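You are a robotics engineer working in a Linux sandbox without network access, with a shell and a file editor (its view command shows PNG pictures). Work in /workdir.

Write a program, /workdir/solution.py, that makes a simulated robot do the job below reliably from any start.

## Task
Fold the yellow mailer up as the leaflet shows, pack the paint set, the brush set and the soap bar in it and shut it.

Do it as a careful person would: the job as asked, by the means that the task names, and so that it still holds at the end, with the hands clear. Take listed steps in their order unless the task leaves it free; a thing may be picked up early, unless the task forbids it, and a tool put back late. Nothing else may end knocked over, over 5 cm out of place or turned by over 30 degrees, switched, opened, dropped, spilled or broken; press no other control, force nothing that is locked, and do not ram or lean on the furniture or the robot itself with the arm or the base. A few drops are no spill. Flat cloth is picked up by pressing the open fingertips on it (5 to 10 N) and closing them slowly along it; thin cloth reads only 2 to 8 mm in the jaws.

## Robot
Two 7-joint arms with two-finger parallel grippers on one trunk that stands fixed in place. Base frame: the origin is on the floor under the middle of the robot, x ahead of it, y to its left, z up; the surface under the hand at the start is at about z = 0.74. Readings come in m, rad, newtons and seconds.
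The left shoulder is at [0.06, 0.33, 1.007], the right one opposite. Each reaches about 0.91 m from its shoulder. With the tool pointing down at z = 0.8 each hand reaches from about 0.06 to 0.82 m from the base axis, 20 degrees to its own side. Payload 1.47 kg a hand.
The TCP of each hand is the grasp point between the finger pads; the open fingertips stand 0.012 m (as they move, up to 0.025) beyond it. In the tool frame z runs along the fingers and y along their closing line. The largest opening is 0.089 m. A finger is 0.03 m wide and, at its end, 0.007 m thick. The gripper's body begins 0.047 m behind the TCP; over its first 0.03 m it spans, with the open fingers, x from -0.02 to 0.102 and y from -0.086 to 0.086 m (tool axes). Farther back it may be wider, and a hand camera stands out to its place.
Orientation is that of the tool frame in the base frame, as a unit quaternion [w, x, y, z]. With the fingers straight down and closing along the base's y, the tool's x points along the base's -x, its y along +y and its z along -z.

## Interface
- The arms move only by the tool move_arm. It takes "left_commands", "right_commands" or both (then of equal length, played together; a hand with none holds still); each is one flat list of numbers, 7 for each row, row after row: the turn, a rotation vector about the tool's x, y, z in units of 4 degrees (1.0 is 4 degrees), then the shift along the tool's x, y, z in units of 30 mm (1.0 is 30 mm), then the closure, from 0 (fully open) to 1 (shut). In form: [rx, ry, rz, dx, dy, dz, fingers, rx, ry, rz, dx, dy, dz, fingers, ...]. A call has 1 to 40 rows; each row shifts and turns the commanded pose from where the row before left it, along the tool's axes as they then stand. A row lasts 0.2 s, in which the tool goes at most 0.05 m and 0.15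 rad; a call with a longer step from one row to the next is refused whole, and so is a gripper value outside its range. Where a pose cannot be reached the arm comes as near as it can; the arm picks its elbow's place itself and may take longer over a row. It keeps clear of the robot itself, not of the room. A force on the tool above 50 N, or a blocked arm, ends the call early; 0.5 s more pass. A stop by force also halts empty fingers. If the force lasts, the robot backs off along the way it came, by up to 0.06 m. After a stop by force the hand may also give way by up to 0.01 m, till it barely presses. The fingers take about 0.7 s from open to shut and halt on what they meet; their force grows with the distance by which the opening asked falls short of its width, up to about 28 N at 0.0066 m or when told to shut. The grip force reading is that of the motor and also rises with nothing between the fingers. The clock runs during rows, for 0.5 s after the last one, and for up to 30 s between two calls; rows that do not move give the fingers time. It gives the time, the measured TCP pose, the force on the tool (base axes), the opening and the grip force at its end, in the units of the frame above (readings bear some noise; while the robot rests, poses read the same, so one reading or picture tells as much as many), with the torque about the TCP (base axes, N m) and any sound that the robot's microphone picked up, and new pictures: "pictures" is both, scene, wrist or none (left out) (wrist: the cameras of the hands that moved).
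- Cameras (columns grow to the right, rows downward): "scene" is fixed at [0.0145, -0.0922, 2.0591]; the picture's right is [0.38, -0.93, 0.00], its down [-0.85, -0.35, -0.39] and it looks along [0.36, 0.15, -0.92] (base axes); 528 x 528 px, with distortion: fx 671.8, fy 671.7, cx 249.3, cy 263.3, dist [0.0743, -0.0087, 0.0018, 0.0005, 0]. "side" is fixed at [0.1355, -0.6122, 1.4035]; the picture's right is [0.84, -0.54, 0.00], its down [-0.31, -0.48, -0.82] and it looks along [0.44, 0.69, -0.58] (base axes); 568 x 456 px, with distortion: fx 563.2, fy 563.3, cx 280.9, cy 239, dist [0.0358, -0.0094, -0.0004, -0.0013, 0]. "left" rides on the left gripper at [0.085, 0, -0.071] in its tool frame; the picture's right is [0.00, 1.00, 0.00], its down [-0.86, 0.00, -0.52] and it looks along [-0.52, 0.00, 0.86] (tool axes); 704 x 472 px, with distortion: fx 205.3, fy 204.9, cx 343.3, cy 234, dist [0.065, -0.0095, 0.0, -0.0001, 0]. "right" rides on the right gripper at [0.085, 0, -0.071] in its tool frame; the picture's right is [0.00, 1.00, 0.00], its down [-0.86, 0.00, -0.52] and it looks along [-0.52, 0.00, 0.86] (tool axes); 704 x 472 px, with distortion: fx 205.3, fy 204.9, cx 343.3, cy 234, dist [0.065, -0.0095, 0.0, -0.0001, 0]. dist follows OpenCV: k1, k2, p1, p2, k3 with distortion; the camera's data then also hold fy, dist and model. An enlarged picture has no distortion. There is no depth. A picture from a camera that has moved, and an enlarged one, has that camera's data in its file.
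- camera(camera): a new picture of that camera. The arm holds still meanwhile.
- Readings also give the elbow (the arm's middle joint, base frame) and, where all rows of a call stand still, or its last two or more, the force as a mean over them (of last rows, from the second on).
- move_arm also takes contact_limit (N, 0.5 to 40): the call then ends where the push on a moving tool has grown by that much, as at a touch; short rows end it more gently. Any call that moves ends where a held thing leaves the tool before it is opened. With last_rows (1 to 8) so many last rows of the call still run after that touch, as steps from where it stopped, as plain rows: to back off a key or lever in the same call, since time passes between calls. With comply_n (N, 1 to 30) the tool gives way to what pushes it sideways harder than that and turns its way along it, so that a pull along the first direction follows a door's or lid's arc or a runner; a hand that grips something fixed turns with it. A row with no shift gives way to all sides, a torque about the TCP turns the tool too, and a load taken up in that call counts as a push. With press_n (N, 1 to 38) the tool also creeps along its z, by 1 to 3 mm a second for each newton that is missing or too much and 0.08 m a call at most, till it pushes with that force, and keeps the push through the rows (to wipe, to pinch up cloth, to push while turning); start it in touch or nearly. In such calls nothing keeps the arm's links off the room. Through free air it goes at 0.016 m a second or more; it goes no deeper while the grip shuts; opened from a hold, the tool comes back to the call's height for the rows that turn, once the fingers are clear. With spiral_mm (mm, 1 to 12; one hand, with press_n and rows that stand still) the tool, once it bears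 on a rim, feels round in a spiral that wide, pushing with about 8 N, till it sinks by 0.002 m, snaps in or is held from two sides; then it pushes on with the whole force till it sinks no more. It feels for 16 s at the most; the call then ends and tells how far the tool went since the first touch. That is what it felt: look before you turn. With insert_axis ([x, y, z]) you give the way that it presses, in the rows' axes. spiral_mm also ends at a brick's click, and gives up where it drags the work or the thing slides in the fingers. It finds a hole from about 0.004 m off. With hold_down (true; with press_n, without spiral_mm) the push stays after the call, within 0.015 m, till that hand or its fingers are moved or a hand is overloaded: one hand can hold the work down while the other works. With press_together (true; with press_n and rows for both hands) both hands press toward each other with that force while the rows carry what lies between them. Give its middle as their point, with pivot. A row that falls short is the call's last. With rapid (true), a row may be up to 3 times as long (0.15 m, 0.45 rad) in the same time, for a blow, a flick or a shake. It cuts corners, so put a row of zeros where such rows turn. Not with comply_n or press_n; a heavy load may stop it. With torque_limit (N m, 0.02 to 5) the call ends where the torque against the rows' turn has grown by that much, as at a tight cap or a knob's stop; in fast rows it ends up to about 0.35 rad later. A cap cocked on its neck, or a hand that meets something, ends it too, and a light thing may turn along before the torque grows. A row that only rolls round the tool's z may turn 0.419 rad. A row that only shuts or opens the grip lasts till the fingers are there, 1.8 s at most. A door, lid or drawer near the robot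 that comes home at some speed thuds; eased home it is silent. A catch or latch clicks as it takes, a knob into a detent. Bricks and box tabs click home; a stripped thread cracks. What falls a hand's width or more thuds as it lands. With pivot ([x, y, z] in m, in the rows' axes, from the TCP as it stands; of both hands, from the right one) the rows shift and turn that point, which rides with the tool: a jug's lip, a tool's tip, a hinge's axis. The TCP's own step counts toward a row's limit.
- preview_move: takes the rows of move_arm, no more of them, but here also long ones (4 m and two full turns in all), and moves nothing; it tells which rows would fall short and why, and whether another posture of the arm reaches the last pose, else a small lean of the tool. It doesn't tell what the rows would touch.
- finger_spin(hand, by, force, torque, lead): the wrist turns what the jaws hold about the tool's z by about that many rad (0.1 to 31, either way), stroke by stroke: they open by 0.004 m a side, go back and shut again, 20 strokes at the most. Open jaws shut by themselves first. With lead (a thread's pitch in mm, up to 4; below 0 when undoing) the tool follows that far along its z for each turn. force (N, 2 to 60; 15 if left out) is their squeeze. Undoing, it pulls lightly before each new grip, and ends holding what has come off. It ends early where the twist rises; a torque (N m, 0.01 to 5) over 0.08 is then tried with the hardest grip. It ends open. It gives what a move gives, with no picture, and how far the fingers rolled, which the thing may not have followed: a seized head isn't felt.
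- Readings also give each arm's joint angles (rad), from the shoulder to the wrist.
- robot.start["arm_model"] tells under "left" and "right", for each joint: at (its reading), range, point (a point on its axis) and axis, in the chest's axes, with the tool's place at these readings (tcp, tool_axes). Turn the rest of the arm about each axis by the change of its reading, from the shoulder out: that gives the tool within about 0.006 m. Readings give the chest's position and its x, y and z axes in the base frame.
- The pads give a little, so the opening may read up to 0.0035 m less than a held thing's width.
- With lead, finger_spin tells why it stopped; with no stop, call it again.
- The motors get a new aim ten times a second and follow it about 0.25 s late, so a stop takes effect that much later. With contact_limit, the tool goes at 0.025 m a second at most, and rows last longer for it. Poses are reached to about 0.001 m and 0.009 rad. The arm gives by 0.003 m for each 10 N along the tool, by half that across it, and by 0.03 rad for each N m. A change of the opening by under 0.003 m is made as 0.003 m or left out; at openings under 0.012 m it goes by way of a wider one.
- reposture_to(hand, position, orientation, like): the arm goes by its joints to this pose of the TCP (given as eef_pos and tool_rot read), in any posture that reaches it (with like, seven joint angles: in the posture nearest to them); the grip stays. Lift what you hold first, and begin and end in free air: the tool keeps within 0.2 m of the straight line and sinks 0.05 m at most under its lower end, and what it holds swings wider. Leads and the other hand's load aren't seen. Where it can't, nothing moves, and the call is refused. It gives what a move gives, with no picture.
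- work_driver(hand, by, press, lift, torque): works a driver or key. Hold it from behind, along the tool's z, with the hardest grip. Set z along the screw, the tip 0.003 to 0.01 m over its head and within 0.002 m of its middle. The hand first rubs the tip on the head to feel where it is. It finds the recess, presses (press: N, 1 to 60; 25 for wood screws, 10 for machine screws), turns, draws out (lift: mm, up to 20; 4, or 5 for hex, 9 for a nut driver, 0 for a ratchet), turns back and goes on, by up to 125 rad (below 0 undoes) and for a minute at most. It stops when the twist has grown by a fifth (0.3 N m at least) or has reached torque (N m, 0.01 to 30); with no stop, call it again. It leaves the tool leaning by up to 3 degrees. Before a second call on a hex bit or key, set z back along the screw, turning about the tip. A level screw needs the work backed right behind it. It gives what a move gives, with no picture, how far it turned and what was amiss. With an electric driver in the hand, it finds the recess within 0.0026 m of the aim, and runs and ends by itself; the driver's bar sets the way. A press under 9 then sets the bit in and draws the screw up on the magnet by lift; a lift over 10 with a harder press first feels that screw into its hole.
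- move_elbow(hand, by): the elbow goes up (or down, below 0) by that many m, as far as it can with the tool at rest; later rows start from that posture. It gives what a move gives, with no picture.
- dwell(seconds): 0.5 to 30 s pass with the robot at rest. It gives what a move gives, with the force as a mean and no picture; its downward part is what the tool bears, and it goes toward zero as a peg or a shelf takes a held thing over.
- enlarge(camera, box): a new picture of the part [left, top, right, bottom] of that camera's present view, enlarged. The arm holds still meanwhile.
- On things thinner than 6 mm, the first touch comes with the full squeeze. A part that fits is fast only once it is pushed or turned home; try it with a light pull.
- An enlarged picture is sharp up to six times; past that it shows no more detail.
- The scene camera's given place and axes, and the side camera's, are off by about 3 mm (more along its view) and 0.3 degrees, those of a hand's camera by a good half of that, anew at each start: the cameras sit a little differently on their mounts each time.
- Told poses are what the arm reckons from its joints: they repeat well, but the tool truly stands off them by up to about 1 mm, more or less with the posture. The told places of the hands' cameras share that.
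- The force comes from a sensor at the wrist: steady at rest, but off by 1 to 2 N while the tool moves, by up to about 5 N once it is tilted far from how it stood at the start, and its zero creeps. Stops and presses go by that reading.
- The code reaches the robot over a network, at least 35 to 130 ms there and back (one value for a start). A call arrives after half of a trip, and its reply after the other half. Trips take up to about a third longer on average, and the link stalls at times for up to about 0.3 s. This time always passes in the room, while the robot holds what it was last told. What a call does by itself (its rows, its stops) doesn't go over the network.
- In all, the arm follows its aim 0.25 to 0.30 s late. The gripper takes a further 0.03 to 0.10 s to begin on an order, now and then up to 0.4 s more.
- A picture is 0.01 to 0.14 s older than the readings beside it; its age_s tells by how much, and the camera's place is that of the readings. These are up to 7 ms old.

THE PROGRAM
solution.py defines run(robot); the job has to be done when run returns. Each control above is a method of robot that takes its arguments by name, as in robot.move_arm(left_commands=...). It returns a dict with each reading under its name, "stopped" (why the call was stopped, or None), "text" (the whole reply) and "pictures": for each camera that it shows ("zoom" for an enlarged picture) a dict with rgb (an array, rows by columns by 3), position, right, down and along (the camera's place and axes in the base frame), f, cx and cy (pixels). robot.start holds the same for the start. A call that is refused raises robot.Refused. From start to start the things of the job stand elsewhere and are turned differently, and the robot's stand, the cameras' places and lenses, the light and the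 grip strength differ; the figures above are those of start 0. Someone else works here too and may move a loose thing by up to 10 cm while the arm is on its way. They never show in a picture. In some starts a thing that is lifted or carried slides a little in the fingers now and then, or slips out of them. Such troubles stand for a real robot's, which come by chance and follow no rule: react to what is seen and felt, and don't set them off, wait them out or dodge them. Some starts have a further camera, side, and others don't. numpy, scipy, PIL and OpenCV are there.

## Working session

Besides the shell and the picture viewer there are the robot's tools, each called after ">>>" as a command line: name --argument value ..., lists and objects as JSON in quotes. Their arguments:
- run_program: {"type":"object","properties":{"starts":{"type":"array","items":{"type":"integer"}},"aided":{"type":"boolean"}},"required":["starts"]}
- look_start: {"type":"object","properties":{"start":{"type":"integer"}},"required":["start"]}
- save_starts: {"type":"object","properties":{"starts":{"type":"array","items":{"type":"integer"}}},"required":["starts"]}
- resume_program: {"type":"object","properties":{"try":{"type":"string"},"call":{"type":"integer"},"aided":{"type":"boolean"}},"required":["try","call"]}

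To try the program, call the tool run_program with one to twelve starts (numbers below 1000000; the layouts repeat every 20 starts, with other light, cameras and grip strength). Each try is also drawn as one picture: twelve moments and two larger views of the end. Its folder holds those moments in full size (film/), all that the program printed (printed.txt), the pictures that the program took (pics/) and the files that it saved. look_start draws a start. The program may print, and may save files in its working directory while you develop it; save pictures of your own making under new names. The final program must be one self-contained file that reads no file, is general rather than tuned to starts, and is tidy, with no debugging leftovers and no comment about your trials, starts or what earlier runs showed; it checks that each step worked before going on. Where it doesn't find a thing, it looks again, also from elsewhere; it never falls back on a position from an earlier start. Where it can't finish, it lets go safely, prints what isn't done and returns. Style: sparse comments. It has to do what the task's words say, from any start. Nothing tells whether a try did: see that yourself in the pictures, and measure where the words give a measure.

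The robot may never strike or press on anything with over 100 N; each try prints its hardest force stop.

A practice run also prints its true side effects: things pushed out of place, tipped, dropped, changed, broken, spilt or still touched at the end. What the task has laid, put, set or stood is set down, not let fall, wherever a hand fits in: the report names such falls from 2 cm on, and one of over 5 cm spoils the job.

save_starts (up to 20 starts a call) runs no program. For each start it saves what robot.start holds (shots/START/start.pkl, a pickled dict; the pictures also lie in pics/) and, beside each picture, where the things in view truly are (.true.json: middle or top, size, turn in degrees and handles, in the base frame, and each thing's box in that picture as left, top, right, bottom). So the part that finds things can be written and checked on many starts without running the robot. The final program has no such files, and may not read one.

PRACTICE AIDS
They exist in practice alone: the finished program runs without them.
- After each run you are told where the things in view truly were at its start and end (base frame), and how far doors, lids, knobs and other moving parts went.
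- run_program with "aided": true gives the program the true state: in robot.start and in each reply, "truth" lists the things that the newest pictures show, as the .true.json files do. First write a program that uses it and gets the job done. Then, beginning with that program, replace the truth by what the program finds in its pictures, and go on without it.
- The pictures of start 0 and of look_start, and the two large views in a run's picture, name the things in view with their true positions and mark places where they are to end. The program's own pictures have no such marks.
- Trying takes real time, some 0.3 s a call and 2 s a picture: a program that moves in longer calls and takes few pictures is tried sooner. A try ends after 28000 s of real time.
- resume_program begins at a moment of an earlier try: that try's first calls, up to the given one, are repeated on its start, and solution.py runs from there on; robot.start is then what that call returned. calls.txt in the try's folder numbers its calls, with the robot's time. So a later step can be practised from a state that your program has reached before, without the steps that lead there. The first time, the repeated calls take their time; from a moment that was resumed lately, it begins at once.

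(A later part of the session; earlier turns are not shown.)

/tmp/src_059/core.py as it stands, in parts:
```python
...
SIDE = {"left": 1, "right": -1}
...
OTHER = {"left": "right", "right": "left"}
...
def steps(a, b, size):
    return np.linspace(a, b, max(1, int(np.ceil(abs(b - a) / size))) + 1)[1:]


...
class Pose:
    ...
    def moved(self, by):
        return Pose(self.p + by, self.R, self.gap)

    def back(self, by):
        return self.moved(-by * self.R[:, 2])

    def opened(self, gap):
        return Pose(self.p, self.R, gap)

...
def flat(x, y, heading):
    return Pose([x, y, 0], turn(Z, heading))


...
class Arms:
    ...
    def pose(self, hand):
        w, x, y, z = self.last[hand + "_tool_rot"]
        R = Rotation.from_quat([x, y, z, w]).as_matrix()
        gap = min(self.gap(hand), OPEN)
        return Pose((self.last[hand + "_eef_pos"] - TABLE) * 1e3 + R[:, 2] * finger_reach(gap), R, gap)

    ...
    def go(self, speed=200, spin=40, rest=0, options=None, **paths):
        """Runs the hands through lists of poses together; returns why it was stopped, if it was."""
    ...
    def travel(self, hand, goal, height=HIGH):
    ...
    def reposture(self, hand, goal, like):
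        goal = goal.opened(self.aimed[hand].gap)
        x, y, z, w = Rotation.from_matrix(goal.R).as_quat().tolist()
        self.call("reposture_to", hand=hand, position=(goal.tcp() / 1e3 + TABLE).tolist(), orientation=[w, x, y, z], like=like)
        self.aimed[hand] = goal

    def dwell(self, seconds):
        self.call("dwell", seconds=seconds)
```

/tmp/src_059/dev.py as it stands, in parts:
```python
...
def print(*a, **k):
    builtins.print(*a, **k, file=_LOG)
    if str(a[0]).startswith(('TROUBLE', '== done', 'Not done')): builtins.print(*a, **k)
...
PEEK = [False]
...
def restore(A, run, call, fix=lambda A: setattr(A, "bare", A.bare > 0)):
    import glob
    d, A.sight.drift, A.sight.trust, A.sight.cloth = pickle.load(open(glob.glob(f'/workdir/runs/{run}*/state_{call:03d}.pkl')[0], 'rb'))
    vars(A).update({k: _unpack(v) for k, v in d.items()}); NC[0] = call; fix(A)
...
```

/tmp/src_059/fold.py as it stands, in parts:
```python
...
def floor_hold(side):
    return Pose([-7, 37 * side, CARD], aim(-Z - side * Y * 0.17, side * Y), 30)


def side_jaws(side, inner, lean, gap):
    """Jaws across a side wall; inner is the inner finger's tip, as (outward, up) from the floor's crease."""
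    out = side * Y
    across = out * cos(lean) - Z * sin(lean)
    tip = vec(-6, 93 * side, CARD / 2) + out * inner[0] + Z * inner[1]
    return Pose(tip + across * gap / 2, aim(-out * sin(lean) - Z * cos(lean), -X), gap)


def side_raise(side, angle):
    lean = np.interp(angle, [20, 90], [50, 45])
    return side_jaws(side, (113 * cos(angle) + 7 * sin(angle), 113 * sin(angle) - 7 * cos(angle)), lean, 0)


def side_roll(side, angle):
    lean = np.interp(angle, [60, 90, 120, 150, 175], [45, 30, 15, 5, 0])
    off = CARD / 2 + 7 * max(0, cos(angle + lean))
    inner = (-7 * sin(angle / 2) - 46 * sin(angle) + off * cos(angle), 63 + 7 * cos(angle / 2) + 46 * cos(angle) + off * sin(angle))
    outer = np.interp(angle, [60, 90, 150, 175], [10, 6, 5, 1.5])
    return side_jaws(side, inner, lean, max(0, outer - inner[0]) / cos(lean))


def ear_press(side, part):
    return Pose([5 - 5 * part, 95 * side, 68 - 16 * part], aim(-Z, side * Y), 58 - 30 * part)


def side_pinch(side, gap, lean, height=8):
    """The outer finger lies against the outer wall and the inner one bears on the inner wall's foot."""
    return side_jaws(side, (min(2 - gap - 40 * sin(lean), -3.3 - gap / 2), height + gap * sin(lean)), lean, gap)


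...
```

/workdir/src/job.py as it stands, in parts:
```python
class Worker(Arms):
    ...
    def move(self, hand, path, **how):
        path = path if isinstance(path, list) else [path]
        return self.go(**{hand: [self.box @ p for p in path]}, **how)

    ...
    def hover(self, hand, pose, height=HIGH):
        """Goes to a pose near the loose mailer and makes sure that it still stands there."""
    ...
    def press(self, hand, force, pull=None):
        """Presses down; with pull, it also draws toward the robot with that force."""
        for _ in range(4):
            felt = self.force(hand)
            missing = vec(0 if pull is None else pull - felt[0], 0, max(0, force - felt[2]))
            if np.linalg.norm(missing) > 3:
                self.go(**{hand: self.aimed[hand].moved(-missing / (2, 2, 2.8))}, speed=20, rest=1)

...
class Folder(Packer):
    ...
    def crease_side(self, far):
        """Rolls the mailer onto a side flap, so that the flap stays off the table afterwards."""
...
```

```bash
cd /workdir && dev/log 059:29 | sed -n '/== 7/,$p' | cut -c1-250 | head -50
```

```text
== 7 ('pack', ('soap bar',)) #313 t651 34:42
   via 2280 [655. 405.   0.] from [521.5 505.   42. ] to [501.4 281.9  45. ] #320
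 #323 l q [ 0.36  0.21 -0.11  2.29  0.04  0.64 -2.91]
  look #326 0.93 [522.6   2.3   0.4] err [0.6 0.3 0.4]  li:87/90 lt:93 ri:86/90
 #327 l q [ 0.36  0.21 -0.11  2.29  0.04  0.64 -2.9 ]
   slid [ -3.   -2.3 -36. ] true [-0.6 -0.1 12. ] #327
   down soap bar #330 l [ -6.7 -19.6   9.3] g40.0 F[0.1 0.2 0.3]
  look #338 0.96 [523.8  -0.2   0.6] err [ 1.8 -0.2  0.6]  li:87/90 lt:93/90 ri:86/90 rt:93/90
== 8 ('pack', ('paint set',)) #338 t702 35:36
   via 0 [500.8 279.6   0. ] from [523.  409.8  42. ] to [500.8 279.6  45. ] #345
  look #350 0.96 [523.    0.2   0.6] err [1.  0.2 0.6]  li:87/90 lt:93/90 ri:86/90
   slid None true [-1.1  0.4  1.1] #351
 #353 t734 l [524.9  18.8  62.8] e[ 2.1  0.6 39.7] a0.5 F[ 0.1 -0.2  0.7] g45.6 stopped in row 2 (left hand): the held thing left the tool; the commanded pose is now the measured one
pack: stopped in row 2 (left hand): the held thing left the tool; the commanded pose is now the measured one
  MISHAP #353 l [524.9  18.8  62.8] g45.6 F[ 0.1 -0.2  0.7] [ 0.3  0.5  0.3  1.8 -0.2  0.8 -2.4] r [ 399.1 -369.3  265. ] g88.8 F[-0.1  0.6 -0.4] [-0.  -0.3 -0.4  2.3  0.4  1.4  1. ]
   truly li:87 lt:93 ri:86 rt:93 soap bar [517. -42.  12.] paint set [526.  12.  12.] brush set [ 580. -431.    8.]
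 #360 reposture left [ 0.1 -0.3 -0.5  2.3  0.4  1.4  1.1]
  look #364 0.97 [523.7  -0.1   0.7] err [ 1.7 -0.1  0.7]  li:87/90 lt:93/90 ri:86/90 rt:93/90
   missed #393 l [ 8.2 10.8 49.1] g49.6 F[0.4 0.  0.4]
pack: the paint set isn't seen
  MISHAP #418 l [400.4 368.6 266.5] g88.5 F[0.  0.  0.8] [ 0.1 -0.3 -0.6  2.3  0.4  1.4  1.1] r [ 399.8 -368.5  264.8] g88.8 F[-0.4  0.2 -0.4] [-0.  -0.3 -0.4  2.3  0.4  1.4  1. ]
   truly li:87 lt:93 ri:86 rt:93 soap bar [519. -36.  12.] paint set [528.  11.  12.] brush set [ 580. -431.    8.]
  look #426 0.93 [525.   -0.2   0.8] err [ 2.   0.8 -0.2]  li:87/90 lt:93 ri:86/90 ro:90/93 rt:93/90
pack: the paint set isn't seen
  MISHAP #450 l [400.4 369.  266.3] g88.5 F[-0.1 -0.1  0.7] [ 0.2 -0.3 -0.6  2.3  0.4  1.4  1.1] r [ 399.7 -368.1  264.7] g88.8 F[-0.2  0.3 -0.3] [ 0.  -0.3 -0.4  2.3  0.4  1.4  1.1]
   truly li:87 lt:93 ri:86 rt:93 soap bar [519. -36.  12.] paint set [528.  11.  12.] brush set [ 580. -431.    8.]
  look #458 0.97 [525.   -0.5   0.8] err [ 2.   0.5 -0.2]  li:87/90 lt:93 ri:86/90 rt:93/90
pack: the paint set isn't seen
  MISHAP #482 l [400.7 368.8 266.3] g88.5 F[ 0.1 -0.8  0.7] [ 0.2 -0.3 -0.6  2.3  0.4  1.4  1.1] r [ 400.  -368.6  265. ] g88.8 F[-0.1  0.9 -0.2] [-0.  -0.3 -0.4  2.3  0.4  1.4  1. ]
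   truly li:87 lt:93 ri:86 rt:93 soap bar [519. -36.  12.] paint set [528.  11.  12.] brush set [ 580. -431.    8.]
  look #490 0.96 [525.3  -0.2   0.8] err [ 2.3  0.8 -0.2]  li:87/90 lt:93 ri:86/90 ro:90/93 rt:93/90
pack: the paint set isn't seen
  MISHAP #514 l [401.  369.3 265.6] g88.5 F[ 0.1 -0.3  0.7] [ 0.2 -0.3 -0.6  2.3  0.4  1.4  1.1] r [ 399.5 -368.2  265.2] g88.8 F[-0.3  0.3 -0.1] [ 0.  -0.3 -0.4  2.3  0.4  1.4  1.1]
   truly li:87 lt:93 ri:86 rt:93 soap bar [519. -36.  12.] paint set [528.  11.  12.] brush set [ 580. -431.    8.]
  look #522 0.97 [525.3  -0.3   0.8] err [ 2.3  0.7 -0.2]  li:87/90 lt:93 ri:86/90 rt:93/90
pack: the paint set isn't seen
  MISHAP #546 l [401.  369.8 265.6] g88.5 F[ 0.4 -0.1  0.9] [ 0.2 -0.4 -0.6  2.3  0.4  1.4  1.1] r [ 400.9 -367.7  264.5] g88.8 F[-0.1  0.4 -0.3] [ 0.  -0.3 -0.4  2.3  0.4  1.4  1.1]
   truly li:87 lt:93 ri:86 rt:93 soap bar [519. -36.  12.] paint set [528.  11.  12.] brush set [ 580. -431.    8.]
  look #554 0.95 [525.2  -0.3   0.8] err [ 2.2  0.7 -0.2]  li:87/90 lt:93 ri:86/90 rt:93/90
pack: the paint set isn't seen
  MISHAP #578 l [401.2 369.9 265.8] g88.5 F[ 0.  -0.6  0.9] [ 0.2 -0.4 -0.6  2.3  0.4  1.4  1.1] r [ 400.9 -368.   264.1] g88.8 F[ 0.1  0.2 -0.6] [ 0.  -0.3 -0.5  2.3  0.4  1.4  1. ]
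   truly li:87 lt:93 ri:86 rt:93 soap bar [519. -36.  12.] paint set [528.  11.  12.] brush set [ 580. -431.    8.]
Not done pack the paint set 583
```

```bash
cd /workdir && for r in 054 055 056; do cat runs/${r}_*/printed.txt runs/${r}_*/log.txt 2>/dev/null | cut -c1-220 | head -34; done
```

```text
   h12 #184 r [ -7.1 -90.5  13.7] g12.8 F[-0.1  1.7  0.1] [522.   0.   0.] front:90.9 lbe:85.9 lfe:83.5 rbe:89.5 rfe:89.6 ri:97.6 ro:89.6 rt:81.7 TAB v85.3 z1.6
   h8 #187 r [ -7.3 -90.7   9.5] g12.8 F[-0.1  1.5  0.1] [522.   0.   0.] front:90.9 lbe:85.9 lfe:83.5 rbe:89.5 rfe:89.6 ri:97.3 ro:89.6 rt:82.0 TAB v85.3 z1.5
   h5 #190 r [ -6.7 -91.4   6.9] g12.8 F[0.6 2.1 1. ] [522.   0.   0.] front:90.9 lbe:85.8 lfe:83.5 rbe:89.5 rfe:89.6 ri:97.1 ro:89.6 rt:82.8 TAB v85.9 z1.4
   h2 #193 r [ -7.1 -91.    3.7] g12.8 F[-0.4  1.5  0.6] [522.   0.   0.] front:90.9 lbe:85.8 lfe:83.5 rbe:89.5 rfe:89.6 ri:96.8 ro:89.6 rt:83.0 TAB v85.8 z1.4
   h-1 #196 r [ -6.7 -90.3   3.2] g12.4 F[-1.8  0.4  5.3] [522.   0.   0.] front:90.9 lbe:85.8 lfe:83.5 rbe:89.5 rfe:89.6 ri:96.8 ro:89.6 rt:83.0 TAB v85.8 z1.4
   h-4 #199 r [ -6.9 -88.9   2.6] g13.2 F[-3.9  0.4 10.8] [522.   0.   0.] front:90.9 lbe:85.8 lfe:83.4 rbe:89.6 rfe:89.6 ri:96.7 ro:89.8 rt:83.0 TAB v85.7 z1.4
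   pinched #168 r [ -6.5 -90.    9.6] g9.2 F[ 0.1 -0.9  2.9] l [ 2.9 94.  46.2] g27.2 F[-0.6  0.5  8.4] [521.   1.   0.] front:90.5 lbe:86.6 lfe:84.2 rbe:89.6 rfe:89.6 ri:109.4 ro:90.0 rt:70.7 TAB v86.5 z2.8
   h8 l-6 #171 r [ -6.1 -92.7  10.2] g14.0 F[ 0.4  2.3 -0.1] [521.   0.   0.] front:90.5 lbe:86.6 lfe:84.1 rbe:89.6 rfe:89.6 ri:102.3 ro:89.8 rt:78.0 TAB v86.5 z2.0
 #172 SOUND heard: click, click
   h5 l-11 #174 r [ -5.9 -93.6   8.9] g15.9 F[-1.6 -0.5  4.9] [521.   0.   0.] front:90.5 lbe:86.5 lfe:83.9 rbe:90.0 rfe:90.0 ri:100.4 ro:90.4 rt:79.9 TAB v86.4 z1.7
 #175 t360 r [514.8 -92.8   4.5] e[ 0.2 -0.2  2.4] a0.3 F[0.6 1.3 1.3] g13.6 stopped in row 9 (right hand): the held thing left the tool; the commanded pose is now the measured one
   h0 l-6 #178 r [ -5.6 -92.3   4. ] g13.6 F[-1.4  0.3  5.7] [522.   0.   0.] front:90.5 lbe:86.4 lfe:83.8 rbe:89.6 rfe:89.6 ri:100.1 ro:89.7 rt:80.2 TAB v86.4 z1.7
   h4 l-2 #181 r [ -6.2 -92.8   4.9] g13.6 F[0.1 1.2 0.1] [522.  -1.   0.] front:90.5 lbe:85.8 lfe:83.1 rbe:89.6 rfe:89.6 ri:99.0 ro:89.7 rt:80.3 TAB v85.3 z1.7
   h4 l-9 #184 r [ -6.4 -92.4   5.6] g14.9 F[-0.5 -1.7  0.1] [522.   0.   0.] front:90.6 lbe:86.7 lfe:84.1 rbe:90.0 rfe:90.0 ri:98.9 ro:90.4 rt:81.1 TAB v86.1 z1.5
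   h3 l-2 #187 r [ -6.2 -92.1   4.4] g13.6 F[-0.1  1.5 -0.2] [522.   0.   0.] front:90.6 lbe:86.8 lfe:84.0 rbe:89.6 rfe:89.6 ri:98.0 ro:89.6 rt:81.6 TAB v85.6 z1.6
   h3 l-9 #190 r [ -5.8 -92.    5. ] g15.2 F[-0.3 -1.8  1.2] [522.   1.   0.] front:90.7 lbe:86.9 lfe:84.3 rbe:90.0 rfe:90.0 ri:97.5 ro:90.4 rt:82.0 TAB v85.5 z1.4
   pinched #184 r [ -6.5 -89.    9.3] g9.2 F[-2.2 -1.6  5.8] [522.   1.   0.] back:89.2 front:91.0 lbe:86.5 lfe:84.1 rfe:89.6 ri:99.2 ro:89.9 rt:81.2 TAB v86.5 z1.6
   h12 #187 r [ -7.  -90.5  13.1] g12.8 F[ 0.5  2.1 -0.3] [522.   0.   0.] back:89.2 front:91.0 lbe:85.9 lfe:83.6 rfe:89.6 ri:97.9 ro:89.6 rt:81.3 TAB v85.2 z1.6
   h4 #190 r [ -6.9 -90.4   5.1] g12.8 F[-0.3  0.7  0.3] [522.   0.   0.] back:89.2 front:91.0 lbe:85.9 lfe:83.6 rfe:89.6 ri:97.0 ro:89.6 rt:82.6 TAB v85.6 z1.5
   h4 l-5 #193 r [ -6.9 -92.    5.2] g12.8 F[-0.5  0.3  0.1] [522.  -1.   0.] back:89.3 front:91.1 lbe:85.1 lfe:82.6 rfe:89.6 ri:96.2 ro:89.6 rt:83.7 TAB v85.9 z1.3
   h4 l-8 #196 r [ -6.7 -91.4   6.4] g14.0 F[-1.3  0.1  0.7] [523.   1.   0.] back:89.4 front:91.2 lbe:86.7 lfe:84.1 rfe:90.0 ri:95.6 ro:90.4 rt:84.8 TAB v86.5 z1.1
   h4 l-11 #199 r [ -6.4 -92.    7.3] g15.2 F[-0.5 -2.   2.3] [523.   1.   0.] back:89.4 front:91.2 lbe:86.7 lfe:84.2 ri:95.6 ro:90.4 rt:84.8 TAB v86.5 z1.1
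 #200 t371 r [513.4 -92.1   5.5] e[-0.7  0.2 -0. ] a0.1 F[-0.2  1.4 -0.2] g11.2 stopped in row 15 (right hand): the held thing left the tool; the commanded pose is now the measured one
   h4 l-2 #203 r [ -5.2 -91.8   5.8] g11.2 F[-0.1  0.9  0.3] [524.  -1.   1.] back:89.4 front:91.2 lbe:84.1 lfe:81.4 rfe:89.6 ri:95.0 ro:89.6 rt:85.0 TAB v86.0 z1.2
   h4 l-11 #206 r [ -4.5 -91.9   7.7] g15.2 F[-0.3 -2.1  2.6] [524.   1.   0.] back:89.5 front:91.1 lbe:86.9 lfe:84.3 rfe:90.0 ri:94.8 ro:90.4 rt:85.6 TAB v86.5 z1.0
   pinched #209 r [ -5.4 -89.8   9.3] g9.2 F[-0.5  0.1 -3. ] [524.   0.   0.] back:89.6 front:91.1 lbe:85.5 lfe:82.9 rfe:89.6 ri:94.9 ro:89.6 rt:85.5 TAB v86.5 z1.1
   eased #212 r [ -5.3 -92.   10.8] g14.0 F[0.4 1.4 0. ] [524.   0.   0.] back:89.4 front:90.3 lbe:82.3 lfe:80.0 rfe:89.6 ri:94.0 ro:89.6 rt:85.6 TAB v85.6 z1.1
   leaned #215 r [ -5.4 -93.5   9.4] g15.9 F[-0.9 -2.6  4. ] [524.   0.   0.] back:89.5 front:90.4 lbe:82.1 lfe:79.9 rfe:90.0 ri:93.9 ro:90.4 rt:86.5 TAB v86.5 z0.9
```

```bash
cd /workdir && for d in runs/059_* runs/057_*; do echo -n "$d: "; grep -E "look|low #|SOUND|swept|== [567]" $d/log.txt | awk '/== 5/{f=1} /== 7/{f=0} f' | awk '/look/{e=$0; sub(/.*err /,"",e); sub(/\].*/,"]",e)} /low #/{printf " | err%s low%s", e, substr($0,index($0,"["),19)} /SOUND/{printf " C"} /swept/{printf " s"}' | cut -c1-260; echo; done
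```

```text
runs/059_start20:  | err[ 1.4 -0.6 -0.1] low[ -6.3 -81.9   8.4] s s s s | err[ 1.4 -0.6 -0.1] low[ -5.3 -81.9   8.2] s s s s | err[ 0.7 -0.2  0.5] low[ -2.8 -78.7  21.1] | err[ 0.7 -0.2  0.5] low[ -4.9 -80.4  14.9] | err[ 1.1 -0.4 -0.1] low[ -2.8 -81.4  20. ] | err[ 1.1 -0.4 -0

runs/059_start21:  | err[ 0.6 -0.1 -0.2] low[ -5.6 -82.7   9. ] C s s | err[ 0.8 -0.7  0.3] low[-5.6 83.4  9.2] g3 C s s

runs/059_start22:  | err[1.4 0.3 0.1] low[ -5.4 -82.3   9.1] C s s | err[ 1.6 -0.  -0. ] low[-6.  82.9  8.6] g3 C s s

runs/059_start25:  | err[ 0.1  0.2 -0. ] low[ -5.9 -82.5   8.6] s s s s | err[ 0.1  0.2 -0. ] low[ -5.5 -81.3   8.2] s s s s | err[-0.5  0.2  0. ] low[ -0.6 -71.7  30.8] | err[-0.5  0.2  0. ] low[ -1.7 -81.3  23.6] | err[-0.2 -0.7 -0.1] low[ -3.6 -80.5  25.1] | err[-0.2 -0.7 -0

runs/059_start26:  | err[-0.2  1.2 -0. ] low[ -5.8 -83.3   8.7] C s s | err[1.1 0.9 0.6] low[-5.7 82.8  8.7] g3 C s s

runs/059_start28:  | err[0.2 0.1 0. ] low[ -6.2 -81.8   8.6] C s s | err[ 1.6 -1.4 -0. ] low[-4.9 83.5  9.1] g3 C s s

runs/059_start29:  | err[ 1.1  0.5 -0. ] low[ -5.3 -83.    8.8] C s s | err[ 1.4 -1.   0.3] low[-5.4 82.9  8.9] g3 C s s

runs/059_start32:  | err[1.3 0.3 0. ] low[ -5.6 -82.5   8.3] C s s | err[ 2.9 -0.5  0.5] low[-5.6 83.5  9.5] g3 C s s

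runs/059_start33:  | err[0.2 0.9 0.1] low[ -5.4 -83.3   9. ] s s C s s | err[0.5 0.2 0.4] low[-5.6 83.1  8.9] g3 C s s

runs/059_start37:  | err[ 1.  -0.5 -0.1] low[ -5.4 -83.1   9. ] C s s | err[ 1.4 -0.7  0.5] low[-5.8 83.4  8.9] g3 C s s

runs/059_start38:  | err[ 0.1 -0.3 -0.2] low[ -6.1 -82.3   8.7] s s C s s | err[ 1.  -1.4  0.4] low[-5.8 84.1  9.4] g3 C s s

runs/059_start39:  | err[ 1.9 -0.6 -0.3] low[ -5.9 -81.1   8.7] C s s | err[ 1.  -0.2  0.3] low[-5.3 83.1  8.7] g3 C s s

runs/057_start1:  | err[ 2.1  0.4 -0.1] low[ -5.6 -83.2   8.6] C s s | err[ 2.1 -1.   0.4] low[-6.1 82.7  8.7] g3 C s s

runs/057_start10:  | err[-1.1  0.2 -0.3] low[ -5.7 -82.7   8.3] C s s | err[ 0.9 -0.9  0.6] low[-5.7 83.2  9.1] g3 C s s

runs/057_start11:  | err[-0.1  1.9  0. ] low[ -6.4 -82.6   9.4] s C s s | err[1.2 0.5 0.4] low[-5.9 82.5  8.9] g3 C s s

runs/057_start14:  | err[ 1.   1.4 -0.3] low[ -6.2 -82.1   8.5] C s s | err[ 0.5 -0.9 -0.3] low[-5.8 82.6  9.3] g3 C s s

runs/057_start15:  | err[ 1.9 -0.3 -0.3] low[ -6.3 -82.1   8.4] C s s | err[ 2.9 -0.1  0.2] low[-5.4 83.2  9.2] g3 C s s

runs/057_start16:  | err[ 2.2  0.7 -0.2] low[ -5.9 -82.2   9.2] C s s | err[ 1.9 -1.   0.3] low[-5.4 83.4  9. ] g3 C s s

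runs/057_start3:  | err[1.1 0.7 0. ] low[ -5.9 -82.7   8.8] C s s | err[1.4 0.1 0.3] low[-6.5 81.9  8.8] g3 C s s

runs/057_start4:  | err[ 1.7 -1.2  0.2] low[ -6.2 -82.1   8.1] C s s | err[ 1.8 -1.8  0.4] low[-5.8 83.  10. ] g3 C s s

runs/057_start5: 
runs/057_start7:  | err[ 0.7  1.5 -0.3] low[ -5.3 -83.8   8.8] C s s | err[1.3 0.8 0.4] low[-6.5 82.3  8.6] g3 C s s
```

```bash
cd /workdir && cat > /tmp/roll.py <<'E'
def enter(s, hand):
    side, holder = SIDE[hand], OTHER[hand]
    s.crease_side(hand)
    s.hover(holder, floor_hold(-side).back(80), 100)
    s.move(holder, floor_hold(-side).back(10), speed=80)
    s.move(holder, floor_hold(-side), speed=25)
    s.press(holder, 18)
    first = side_raise(side, 10).moved(side * Y * 30)
    s.go(**{hand: s.aimed[hand].opened(first.gap)})
    s.reposture(hand, s.box @ first.moved(Z * 150 + side * Y * 30), [-1.6, 1.3, 1.2, 2.45, -0.7, 0.7, -2.9])
    s.move(hand, first.moved(Z * 25))
    s.move(hand, [first] + [side_raise(side, a) for a in np.arange(10, 91, 10)], speed=70)
    s.note('raised', hand, holder)
    s.move(hand, [side_roll(side, a) for a in steps(0, 85, 10)], speed=40)
    s.note('r85', hand, holder)
    if s.folds[holder + " inner"] < 45:
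        s.travel(holder, s.box @ ear_press(-side, 0).moved(Z * 5), 90)
        s.move(holder, [ear_press(-side, t) for t in np.linspace(0, 1, 6)], speed=15)
        s.press(holder, 14)
    s.note('held', hand, holder)
E
(cat /tmp/roll.py; cat <<'E'
def trial(A):
    restore(A,'059_start25',156); PEEK[0]=True; h='right'; side=-1
    enter(A,h)
    for a in (95,105,115,125,135,145,155):
        A.move(h, side_roll(side,a), speed=40); A.note(f'r{a}', h, 'left')
    A.move(h, side_pinch(side,33,-5), speed=40); A.note('low',h,'left')
    for s in ((29, -4), (25, -2), (21, -1), (17, 0), (13, 0), (0, 0)):
        A.move(h, side_pinch(side,*s), rest=1); A.note(f'p{s[0]}',h,'left')
    for height, lean in ((8, -6), (5, -11), (3, -3))*2:
        A.move(h, side_jaws(side, (-7, height), lean, 14), spin=4, rest=1); A.note(f'h{height} l{lean}',h,'left')
    print('== done')
E
) | ./mk
```

```text
(no output)
```

>>> resume_program --try "059_start25" --call 156 --aided true

```text
start 25: the program ran to its end; ended at 459 s after 102 calls; force stops 0; side effects: kit box left front ear is still touched; kit box left back ear is still touched; kit box left dust is still touched; picture: runs/060_start25/film.png
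truly, at the start (base frame, m): yellow mailer middle [0.525, -0.076, 0.741], turned -88.0 degrees; paint set middle [0.626, 0.279, 0.749], turned -51.0 degrees; yellow mailer inside top [0.529, -0.076, 0.743], turned -88.0 degrees; brush set middle [0.714, -0.3, 0.748], turned -80.0 degrees; soap bar middle [0.684, 0.174, 0.749], turned -9.0 degrees; yellow mailer right front ear middle [0.438, -0.197, 0.741], turned to -0.0 degrees (shut 90.0, open 0.0); yellow mailer right wall top middle [0.532, -0.236, 0.741], turned to 0.0 degrees (shut 90.0, open 0.0); yellow mailer right outer wall middle [0.53, -0.201, 0.741], turned to 0.0 degrees (shut 90.0, open 0.0); yellow mailer right inner wall middle [0.533, -0.27, 0.741], turned to 0.0 degrees (shut 90.0, open 0.0); yellow mailer front wall middle [0.432, -0.08, 0.741], turned to 0.0 degrees (shut 90.0, open 0.0); yellow mailer right back ear middle [0.621, -0.189, 0.741], turned to 0.0 degrees (shut 90.0, open 0.0); yellow mailer left inner wall middle [0.517, 0.118, 0.741], turned to 0.0 degrees (shut 90.0, open 0.0); yellow mailer left wall top middle [0.518, 0.084, 0.741], turned to 0.0 degrees (shut 90.0, open 0.0); yellow mailer left front ear middle [0.428, 0.037, 0.741], turned to -0.0 degrees (shut 90.0, open 0.0); yellow mailer back wall middle [0.618, -0.072, 0.741], turned to -0.0 degrees (shut 90.0, open 0.0); yellow mailer left outer wall middle [0.519, 0.049, 0.741], turned to 0.0 degrees (shut 90.0, open 0.0)
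truly, at the end (base frame, m): yellow mailer middle [0.524, -0.003, 0.741], turned -90.0 degrees; paint set middle [0.521, 0.506, 0.749], turned 0.0 degrees; yellow mailer inside top [0.528, -0.003, 0.743], turned -90.0 degrees; brush set middle [0.522, -0.41, 0.748], turned 0.0 degrees; soap bar middle [0.522, 0.411, 0.749], turned 0.0 degrees; yellow mailer right outer wall middle [0.525, -0.096, 0.773], turned to 89.6 degrees (shut 90.0, open 0.0); yellow mailer right inner wall middle [0.525, -0.089, 0.774], turned to 95.8 degrees (shut 90.0, open 0.0); yellow mailer right front ear middle [0.492, -0.093, 0.771], turned to 89.6 degrees (shut 90.0, open 0.0); yellow mailer right wall top middle [0.525, -0.093, 0.805], turned to 83.5 degrees (shut 90.0, open 0.0); yellow mailer right back ear middle [0.559, -0.092, 0.772], turned to 89.5 degrees (shut 90.0, open 0.0); yellow mailer left front ear middle [0.49, 0.092, 0.771], turned to 80.1 degrees (shut 90.0, open 0.0); yellow mailer left back ear middle [0.558, 0.091, 0.772], turned to 81.9 degrees (shut 90.0, open 0.0); yellow mailer left lid wing middle [0.588, 0.103, 0.865], turned to -0.7 degrees (shut 90.0, open 0.0); yellow mailer left outer wall middle [0.523, 0.122, 0.742], turned to 0.3 degrees (shut 90.0, open 0.0); yellow mailer left wall top middle [0.523, 0.157, 0.742], turned to -0.0 degrees (shut 90.0, open 0.0); yellow mailer front wall middle [0.464, -0.003, 0.773], turned to 91.2 degrees (shut 90.0, open 0.0)
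truly, parts that move: yellow mailer right front ear turns from 90 (shut) to 0 (open) degrees: -0 at the start, -0.6 to 149 on the way, 89.6 at the end; yellow mailer right wall top turns from 90 (shut) to 0 (open) degrees: 0 at the start, 0 to 98 on the way, 83.5 at the end; yellow mailer right outer wall turns from 90 (shut) to 0 (open) degrees: 0 at the start, 0 to 92.2 on the way, 89.6 at the end; yellow mailer right inner wall turns from 90 (shut) to 0 (open) degrees: 0 at the start, 0 to 110.8 on the way, 95.8 at the end; yellow mailer front wall turns from 90 (shut) to 0 (open) degrees: 0 at the start, 0 to 134.6 on the way, 91.2 at the end; yellow mailer right back ear turns from 90 (shut) to 0 (open) degrees: 0 at the start, -1.3 to 151.6 on the way, 89.5 at the end; yellow mailer left inner wall turns from 90 (shut) to 0 (open) degrees: 0 at the start, 0 to 0 on the way, 0 at the end; yellow mailer left wall top turns from 90 (shut) to 0 (open) degrees: 0 at the start, 0 to 0 on the way, -0 at the end
== done
```

```bash
cd /workdir && dev/log 060 | cut -c1-240
```

```text
#### runs/060_start25
  look #160 0.92 [520.1  -0.2   0.1] err [ 0.1 -0.2  0.1]  back:71 front:80 lbe:83 lfe:83 rbe:84 rfe:82
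  look #173 0.92 [520.3  -0.5   0.1] err [0.3 0.5 0.1]  back:71 front:80 lbe:83 lfe:82 rbe:83 rfe:81
 #181 r q [-1.45  1.4   1.31  2.2  -0.69  0.83 -2.9 ]
   raised #184 r [  -6.  -100.   114.1] g0.0 F[-0.3  0.1  1.5] l [-5.2 36.3  5.2] g31.3 F[-4.9  3.4 16. ] [521.  -1.   0.] back:70.6 front:78.6 lbe:83.2 lfe:82.4 rbe:87.4 rfe:88.1 ri:5.3 ro:84.5 rt:6.1 TAB v92.4 z134.5
   r85 #187 r [ -5.7 -72.2  57.6] g68.8 F[0.1 0.4 4.3] l [-5.  36.3  5.2] g31.3 F[-5.   3.4 16.2] [521.  -1.   0.] back:70.7 front:78.4 lbe:83.2 lfe:82.4 rbe:102.0 rfe:100.0 ri:29.5 ro:92.2 rt:50.0 TAB v21.9 z77.8
   held #195 r [ -5.9 -72.   56.8] g68.3 F[ 0.3 -0.1  2.8] l [ 2.2 93.8 47.4] g28.3 F[-0.5  1.1  9.2] [521.  -1.   0.] lbe:84.4 lfe:83.0 rbe:90.0 rfe:90.0 ri:28.9 ro:90.4 rt:53.3 TAB v23.7 z76.7
   r95 #198 r [ -5.9 -70.7  52.1] g64.9 F[0.1 0.7 3. ] l [ 2.3 93.7 47.3] g28.3 F[-0.4  1.   8.9] [521.  -1.   0.] lbe:84.5 lfe:83.1 rbe:89.6 rfe:89.6 ri:28.8 ro:90.1 rt:63.0 TAB v22.9 z65.4
   r105 #201 r [ -6.  -71.   46.6] g61.2 F[1.  0.7 2.4] l [ 2.  93.6 47.1] g28.1 F[-0.6  0.7  9. ] [521.  -1.   0.] lbe:84.6 lfe:83.1 rbe:89.5 rfe:89.5 ri:27.0 ro:89.2 rt:75.0 TAB v24.6 z53.8
   r115 #204 r [ -6.  -71.9  40.6] g55.9 F[-0.6  0.1  2. ] l [ 2.  93.5 47. ] g28.1 F[-0.5  0.6  8.9] [521.  -1.   0.] front:90.8 lbe:84.7 lfe:83.2 rbe:89.4 rfe:89.5 ri:26.0 ro:87.6 rt:86.5 TAB v28.8 z43.0
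   r125 #207 r [ -5.9 -73.   36.6] g51.5 F[-0.1  1.3  2.1] l [ 2.  93.5 46.9] g28.1 F[-0.5  0.5  8.8] [521.  -1.   0.] front:90.8 lbe:84.7 lfe:83.2 rbe:89.4 rfe:89.4 ri:28.7 ro:87.5 rt:92.4 TAB v32.7 z33.7
   r135 #210 r [ -6.1 -75.5  31. ] g45.5 F[-0.4  1.3  2. ] l [ 1.9 93.5 46.9] g28.1 F[-0.5  0.6  8.7] [521.  -1.   0.] front:90.9 lbe:84.7 lfe:83.2 rbe:89.5 rfe:89.5 ri:32.9 ro:88.4 rt:97.9 TAB v38.4 z23.2
   r145 #213 r [ -6.  -78.2  27.1] g40.0 F[-0.6  0.7  3. ] l [ 1.9 93.5 46.9] g28.1 F[-0.4  0.5  8.6] [521.  -1.   0.] front:90.9 lbe:84.7 lfe:83.2 rbe:89.5 rfe:89.5 ri:42.4 ro:88.7 rt:97.9 TAB v45.6 z15.3
   r155 #216 r [ -5.9 -81.2  23.5] g32.4 F[0.  1.1 2.5] l [ 1.9 93.4 46.9] g28.1 F[-0.6  0.5  8.8] [521.  -1.   0.] front:90.9 lbe:84.7 lfe:83.2 rbe:89.5 rfe:89.5 ri:53.1 ro:88.9 rt:97.9 TAB v55.3 z8.3
   low #219 r [ -6.1 -83.1   7.9] g32.9 F[-0.8 -0.9  2.7] l [ 1.8 93.4 46.8] g28.1 F[-0.3  0.1  8.4] [521.  -1.   0.] front:90.9 lbe:84.7 lfe:83.2 rbe:89.5 rfe:89.5 ri:62.8 ro:89.2 rt:98.0 TAB v65.1 z3.5
 #220 t430 r [514.6 -84.5   8.5] e[ 0.2 -1.1  0.4] a1.0 F[ 1.3 -0.6  0.8] g25.3 stopped in row 2 (right hand): the held thing left the tool; the commanded pose is now the measured one
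   p29 #223 r [ -6.6 -81.9   8.4] g29.9 F[-0.8 -1.8  0.1] l [ 2.8 93.  48.9] g27.6 F[0.1 0.6 4.2] [522.  -1.   0.] front:90.5 lbe:85.1 lfe:83.7 rbe:90.0 rfe:90.0 ri:75.1 ro:90.4 rt:87.0 TAB v66.4 z3.8
   p25 #226 r [ -6.2 -81.8   9.3] g24.8 F[ 0.2 -0.8  0.2] l [ 2.6 92.8 49. ] g27.6 F[0.  0.3 4.7] [522.   0.   0.] front:90.4 lbe:86.1 lfe:84.7 rbe:89.7 rfe:89.7 ri:82.4 ro:90.2 rt:83.0 TAB v70.0 z3.3
   p21 #229 r [ -6.3 -82.9   9.8] g24.8 F[ 0.   1.1 -0.5] l [ 2.6 92.5 49.1] g27.6 F[-0.1  0.   4.7] [522.   1.   0.] front:90.5 lbe:86.4 lfe:85.2 rbe:89.5 rfe:89.5 ri:89.2 ro:89.1 rt:79.5 TAB v73.6 z3.3
   p17 #232 r [ -6.2 -84.5  10.2] g17.7 F[0.2 0.2 0.1] l [ 2.6 92.6 49.1] g27.6 F[ 0.1 -0.1  4.5] [523.   1.   0.] front:90.5 lbe:86.4 lfe:85.1 rbe:89.5 rfe:89.5 ri:97.8 ro:89.3 rt:74.1 TAB v77.3 z3.2
   p13 #235 r [ -6.8 -86.3   9.9] g14.5 F[ 0.1  2.3 -0.1] l [ 2.5 92.3 49.1] g27.6 F[ 0.  -0.4  4.7] [522.   1.   0.] front:90.5 lbe:86.1 lfe:84.9 rbe:89.5 rfe:89.5 ri:104.1 ro:89.6 rt:70.7 TAB v80.6 z3.2
   p0 #238 r [ -6.4 -88.1   9.4] g9.2 F[-0.2 -1.7  2.4] l [ 2.6 92.5 49.2] g27.6 F[ 0.2 -0.3  4.6] [522.   1.   0.] front:90.7 lbe:86.3 lfe:85.1 rbe:89.8 rfe:89.8 ri:110.8 ro:90.2 rt:69.3 TAB v86.6 z3.0
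   h8 l-6 #241 r [ -6.2 -91.3  10.1] g14.5 F[ 0.   1.3 -0.4] l [ 2.6 92.5 49.2] g27.6 F[ 0.1 -0.2  4.9] [522.   1.   0.] front:90.7 lbe:85.9 lfe:84.8 rbe:89.6 rfe:89.6 ri:102.0 ro:89.7 rt:78.3 TAB v86.5 z2.0
 #242 SOUND heard: click, click
   h5 l-11 #244 r [ -6.  -92.4   9.6] g16.3 F[-1.2 -2.8  2.5] l [ 2.6 92.5 49.3] g27.6 F[0.  0.1 4.9] [523.   1.   0.] front:90.8 lbe:85.6 lfe:84.3 rbe:90.0 rfe:90.0 ri:100.4 ro:90.4 rt:79.9 TAB v86.4 z1.7
 #245 t448 r [513.2 -91.4   6. ] e[-1.2  3.7  1.2] a3.8 F[-0.1  0.6 -0.3] g14.0 stopped in row 7 (right hand): the held thing left the tool; the commanded pose is now the measured one
   h3 l-3 #248 r [ -5.5 -93.    5.5] g14.0 F[0.2 0.7 0. ] l [ 3.  92.5 51. ] g27.1 F[-0.1 -0.1  3.6] [524.  -2.   1.] front:90.9 lbe:83.2 lfe:81.3 rbe:89.5 rfe:89.6 ri:98.0 ro:89.6 rt:81.3 TAB v85.3 z1.6
   h8 l-6 #251 r [ -5.3 -93.2   9.8] g14.5 F[-0.1 -1.5 -0.2] l [ 3.  92.5 51.2] g27.1 F[-0.5  0.3  4. ] [524.  -3.   1.] front:91.0 lbe:82.4 lfe:80.5 rbe:89.6 rfe:89.6 ri:97.9 ro:89.7 rt:81.3 TAB v85.2 z1.6
   h5 l-11 #254 r [ -6.  -93.4   9.1] g15.6 F[-0.6 -3.4  2.4] l [ 3.3 92.8 51.4] g27.1 F[0.  0.6 4.3] [524.  -1.   0.] front:91.1 lbe:83.8 lfe:82.3 rbe:90.0 rfe:90.0 ri:97.9 ro:90.4 rt:82.4 TAB v86.4 z1.4
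 #255 t457 r [514.5 -92.5   6. ] e[0.1 2.3 1.2] a3.0 F[0.  0.  0.3] g14.5 stopped in row 7 (right hand): the held thing left the tool; the commanded pose is now the measured one
   h3 l-3 #258 r [ -6.  -93.3   5. ] g14.0 F[-0.1  0.1 -0.3] l [ 3.4 92.5 52.9] g26.9 F[-0.2  0.3  3.3] [524.  -3.   0.] front:91.2 lbe:81.9 lfe:80.1 rbe:89.5 rfe:89.6 ri:95.8 ro:89.6 rt:83.5 TAB v85.3 z1.4
== done
```

```bash
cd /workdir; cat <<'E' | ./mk
def trial(A):
    restore(A,'059_start25',156); PEEK[0]=True; h='right'; side=-1; NC[0]=191
    A.box=flat(520.1,-0.8,0); A.aimed={'right':A.box@side_pinch(side,33,-5),'left':A.pose('left')}
    A.note('low',h,'left')
    A.move(h, [side_pinch(side, *s) for s in ((29, -4), (25, -2), (21, -1), (17, 0), (13, 0), (8, 0), (0, 0))], rest=3)
    A.note('pinched',h,'left')
    rocking = [side_jaws(side, (-7, height), lean, 14) for height, lean in ((8, -6), (8, -6), (5, -11), (5, -11), (5, -11), (3, -3))]
    A.move(h, rocking, spin=4, rest=1); A.note('swept',h,'left')
    for height, lean in ((8, -6), (7,-8), (5, -11), (4,-8),(4,-6),(3, -3)):
        A.move(h, side_jaws(side, (-7, height), lean, 14), spin=4, rest=1); A.note(f'h{height} l{lean}',h,'left')
    print('== done')
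E
```

```text
(no output)
```

>>> resume_program --try "059_start25" --call 191 --aided true

```text
start 25: the program ran to its end; ended at 441 s after 27 calls; force stops 0; side effects: kit box left front ear is still touched; kit box left back ear is still touched; kit box left dust is still touched; picture: runs/061_start25/film.png
truly, at the start (base frame, m): yellow mailer middle [0.525, -0.076, 0.741], turned -88.0 degrees; paint set middle [0.626, 0.279, 0.749], turned -51.0 degrees; yellow mailer inside top [0.529, -0.076, 0.743], turned -88.0 degrees; brush set middle [0.714, -0.3, 0.748], turned -80.0 degrees; soap bar middle [0.684, 0.174, 0.749], turned -9.0 degrees; yellow mailer right front ear middle [0.438, -0.197, 0.741], turned to -0.0 degrees (shut 90.0, open 0.0); yellow mailer right wall top middle [0.532, -0.236, 0.741], turned to 0.0 degrees (shut 90.0, open 0.0); yellow mailer right outer wall middle [0.53, -0.201, 0.741], turned to 0.0 degrees (shut 90.0, open 0.0); yellow mailer right inner wall middle [0.533, -0.27, 0.741], turned to 0.0 degrees (shut 90.0, open 0.0); yellow mailer front wall middle [0.432, -0.08, 0.741], turned to 0.0 degrees (shut 90.0, open 0.0); yellow mailer right back ear middle [0.621, -0.189, 0.741], turned to 0.0 degrees (shut 90.0, open 0.0); yellow mailer left inner wall middle [0.517, 0.118, 0.741], turned to 0.0 degrees (shut 90.0, open 0.0); yellow mailer left wall top middle [0.518, 0.084, 0.741], turned to 0.0 degrees (shut 90.0, open 0.0); yellow mailer left front ear middle [0.428, 0.037, 0.741], turned to -0.0 degrees (shut 90.0, open 0.0); yellow mailer back wall middle [0.618, -0.072, 0.741], turned to -0.0 degrees (shut 90.0, open 0.0); yellow mailer left outer wall middle [0.519, 0.049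, 0.741], turned to 0.0 degrees (shut 90.0, open 0.0)
truly, at the end (base frame, m): yellow mailer middle [0.522, -0.003, 0.742], turned -90.0 degrees; paint set middle [0.521, 0.506, 0.749], turned 0.0 degrees; yellow mailer inside top [0.526, -0.003, 0.743], turned -90.0 degrees; brush set middle [0.522, -0.41, 0.748], turned 0.0 degrees; soap bar middle [0.522, 0.411, 0.749], turned 0.0 degrees; yellow mailer right outer wall middle [0.523, -0.097, 0.773], turned to 89.6 degrees (shut 90.0, open 0.0); yellow mailer right inner wall middle [0.523, -0.09, 0.774], turned to 96.5 degrees (shut 90.0, open 0.0); yellow mailer right front ear middle [0.489, -0.093, 0.771], turned to 89.6 degrees (shut 90.0, open 0.0); yellow mailer right wall top middle [0.523, -0.093, 0.805], turned to 82.8 degrees (shut 90.0, open 0.0); yellow mailer right back ear middle [0.557, -0.093, 0.772], turned to 89.5 degrees (shut 90.0, open 0.0); yellow mailer left back ear middle [0.556, 0.09, 0.772], turned to 82.3 degrees (shut 90.0, open 0.0); yellow mailer left front ear middle [0.488, 0.091, 0.771], turned to 80.7 degrees (shut 90.0, open 0.0); yellow mailer left outer wall middle [0.522, 0.122, 0.742], turned to 0.3 degrees (shut 90.0, open 0.0); yellow mailer left lid wing middle [0.587, 0.102, 0.865], turned to -0.6 degrees (shut 90.0, open 0.0); yellow mailer left wall top middle [0.522, 0.157, 0.742], turned to -0.0 degrees (shut 90.0, open 0.0); yellow mailer front wall middle [0.462, -0.003, 0.773], turned to 91.2 degrees (shut 90.0, open 0.0)
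truly, parts that move: yellow mailer right front ear turns from 90 (shut) to 0 (open) degrees: -0 at the start, -0 to 99.1 on the way, 89.6 at the end; yellow mailer right wall top turns from 90 (shut) to 0 (open) degrees: 0 at the start, 0 to 99.2 on the way, 82.8 at the end; yellow mailer right outer wall turns from 90 (shut) to 0 (open) degrees: 0 at the start, 0 to 92 on the way, 89.6 at the end; yellow mailer right inner wall turns from 90 (shut) to 0 (open) degrees: 0 at the start, 0 to 109.3 on the way, 96.5 at the end; yellow mailer front wall turns from 90 (shut) to 0 (open) degrees: 0 at the start, 0 to 91.2 on the way, 91.2 at the end; yellow mailer right back ear turns from 90 (shut) to 0 (open) degrees: 0 at the start, 0 to 101.7 on the way, 89.5 at the end; yellow mailer left inner wall turns from 90 (shut) to 0 (open) degrees: 0 at the start, 0 to 0 on the way, 0 at the end; yellow mailer left wall top turns from 90 (shut) to 0 (open) degrees: 0 at the start, 0 to 0 on the way, -0 at the end
== done
```

```bash
cd /workdir && dev/log 061 | cut -c1-240
```

```text
#### runs/061_start25
   low #193 r [ -6.  -81.2   9.4] g32.4 F[-1.3  0.8  3.2] l [ 2.5 93.9 46.9] g29.2 F[-0.1  0.   8.3] [521.  -1.   0.] front:90.4 lbe:84.4 lfe:83.3 rbe:89.7 rfe:89.7 ri:60.9 ro:90.1 rt:98.6 TAB v63.7 z3.4
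   pinched #196 r [ -5.3 -89.7  10.3] g9.2 F[-0.7  0.   5.4] l [ 2.3 93.9 46.5] g28.8 F[0.1 0.2 8.1] [521.   0.   0.] front:91.2 lbe:84.6 lfe:83.6 rbe:89.6 rfe:89.6 ri:109.2 ro:90.0 rt:70.9 TAB v86.5 z2.8
 #197 SOUND heard: click, click
   swept #199 r [ -6.5 -92.5   4.5] g14.0 F[-0.1  0.9 -0.1] l [ 2.2 93.7 46.5] g28.8 F[-0.2  0.   8.2] [522.  -1.   0.] front:91.2 lbe:84.3 lfe:83.1 rbe:89.6 rfe:89.6 ri:99.1 ro:89.7 rt:81.2 TAB v86.4 z1.6
   h8 l-6 #202 r [ -5.9 -92.   10. ] g14.0 F[-0.1  1.1 -0.8] l [ 2.2 94.  46.5] g28.8 F[-0.3  0.5  8.3] [522.  -1.   0.] front:91.2 lbe:84.1 lfe:82.9 rbe:89.6 rfe:89.6 ri:98.5 ro:89.7 rt:81.2 TAB v85.7 z1.6
   h7 l-8 #205 r [ -6.1 -92.6   8.9] g14.5 F[ 0.2 -0.7  0.2] l [ 2.2 93.5 46.5] g28.8 F[-0.1 -0.3  7.9] [522.  -1.   0.] front:91.2 lbe:84.2 lfe:83.1 rbe:89.6 rfe:89.6 ri:98.5 ro:89.8 rt:81.5 TAB v86.1 z1.6
   h5 l-11 #208 r [ -6.2 -93.6   8.4] g16.1 F[-0.9 -3.2  2.4] l [ 2.2 93.5 46.5] g28.8 F[-0.1 -0.1  8.1] [522.  -1.   0.] front:91.2 lbe:84.2 lfe:83.0 rbe:90.0 rfe:90.0 ri:98.5 ro:90.4 rt:81.9 TAB v86.5 z1.4
   h4 l-8 #211 r [ -6.  -92.5   7. ] g14.5 F[ 0.  -1.1  1.3] l [ 2.2 93.6 46.5] g28.8 F[-0.1 -0.1  8.1] [522.  -1.   0.] front:91.2 lbe:84.2 lfe:83.0 rbe:89.6 rfe:89.6 ri:98.2 ro:90.1 rt:81.9 TAB v86.2 z1.5
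 #212 t438 r [513.9 -92.9   6.2] e[-0.1  0.9  0.1] a0.2 F[ 0.3  0.2 -0.1] g14.0 stopped in row 4 (right hand): the held thing left the tool; the commanded pose is now the measured one
   h4 l-6 #215 r [ -5.9 -93.6   6.2] g14.5 F[ 0.4  1.5 -0.2] l [ 2.7 93.3 48.2] g28.8 F[-0.2 -0.1  3.3] [522.  -2.   0.] front:91.1 lbe:83.4 lfe:82.1 rbe:89.6 rfe:89.6 ri:97.5 ro:89.7 rt:82.2 TAB v85.7 z1.5
   h3 l-3 #218 r [ -6.7 -93.7   4.8] g14.0 F[0.2 0.1 0.1] l [ 2.7 93.2 48.6] g28.8 F[-0.4  0.1  4.3] [522.  -3.   0.] front:91.2 lbe:82.3 lfe:80.7 rbe:89.5 rfe:89.6 ri:96.5 ro:89.6 rt:82.8 TAB v85.3 z1.4
== done
```

```bash
cd /workdir && cat > /tmp/lock.py <<'E'
PINCH=((29, -4), (25, -2), (21, -1), (17, 0), (13, 0), (8, 0), (0, 0))
def lock(A,h,n=2):
    side=SIDE[h]; o=OTHER[h]
    A.move(h, [side_roll(side, 155), side_pinch(side, 33, -5)], speed=40)
    A.move(h, [side_pinch(side, *s) for s in PINCH], rest=3); A.note('pinched',h,o)
    A.move(h, side_jaws(side, (-7, 8), -6, 14), spin=4, rest=1); A.note('eased',h,o)
    rocking = [side_jaws(side, (-7, height), lean, 14) for height, lean in ((8, -6), (5, -11), (5, -11), (5, -11), (3, -3))]
    for _ in range(n): A.move(h, rocking, spin=4, rest=1); A.note('swept',h,o)
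E
(cat /tmp/lock.py; cat <<'E'
def trial(A):
    restore(A,'060_start25',213); PEEK[0]=True; h='right'
    A.dwell(25); A.note('dwelt',h,'left'); lock(A,h); print('== done')
E
) | ./mk; tail -3 runs/060_start25/calls.txt
```

```text
256 458.6 s move_arm
257 458.8 s camera
258 458.9 s camera
```

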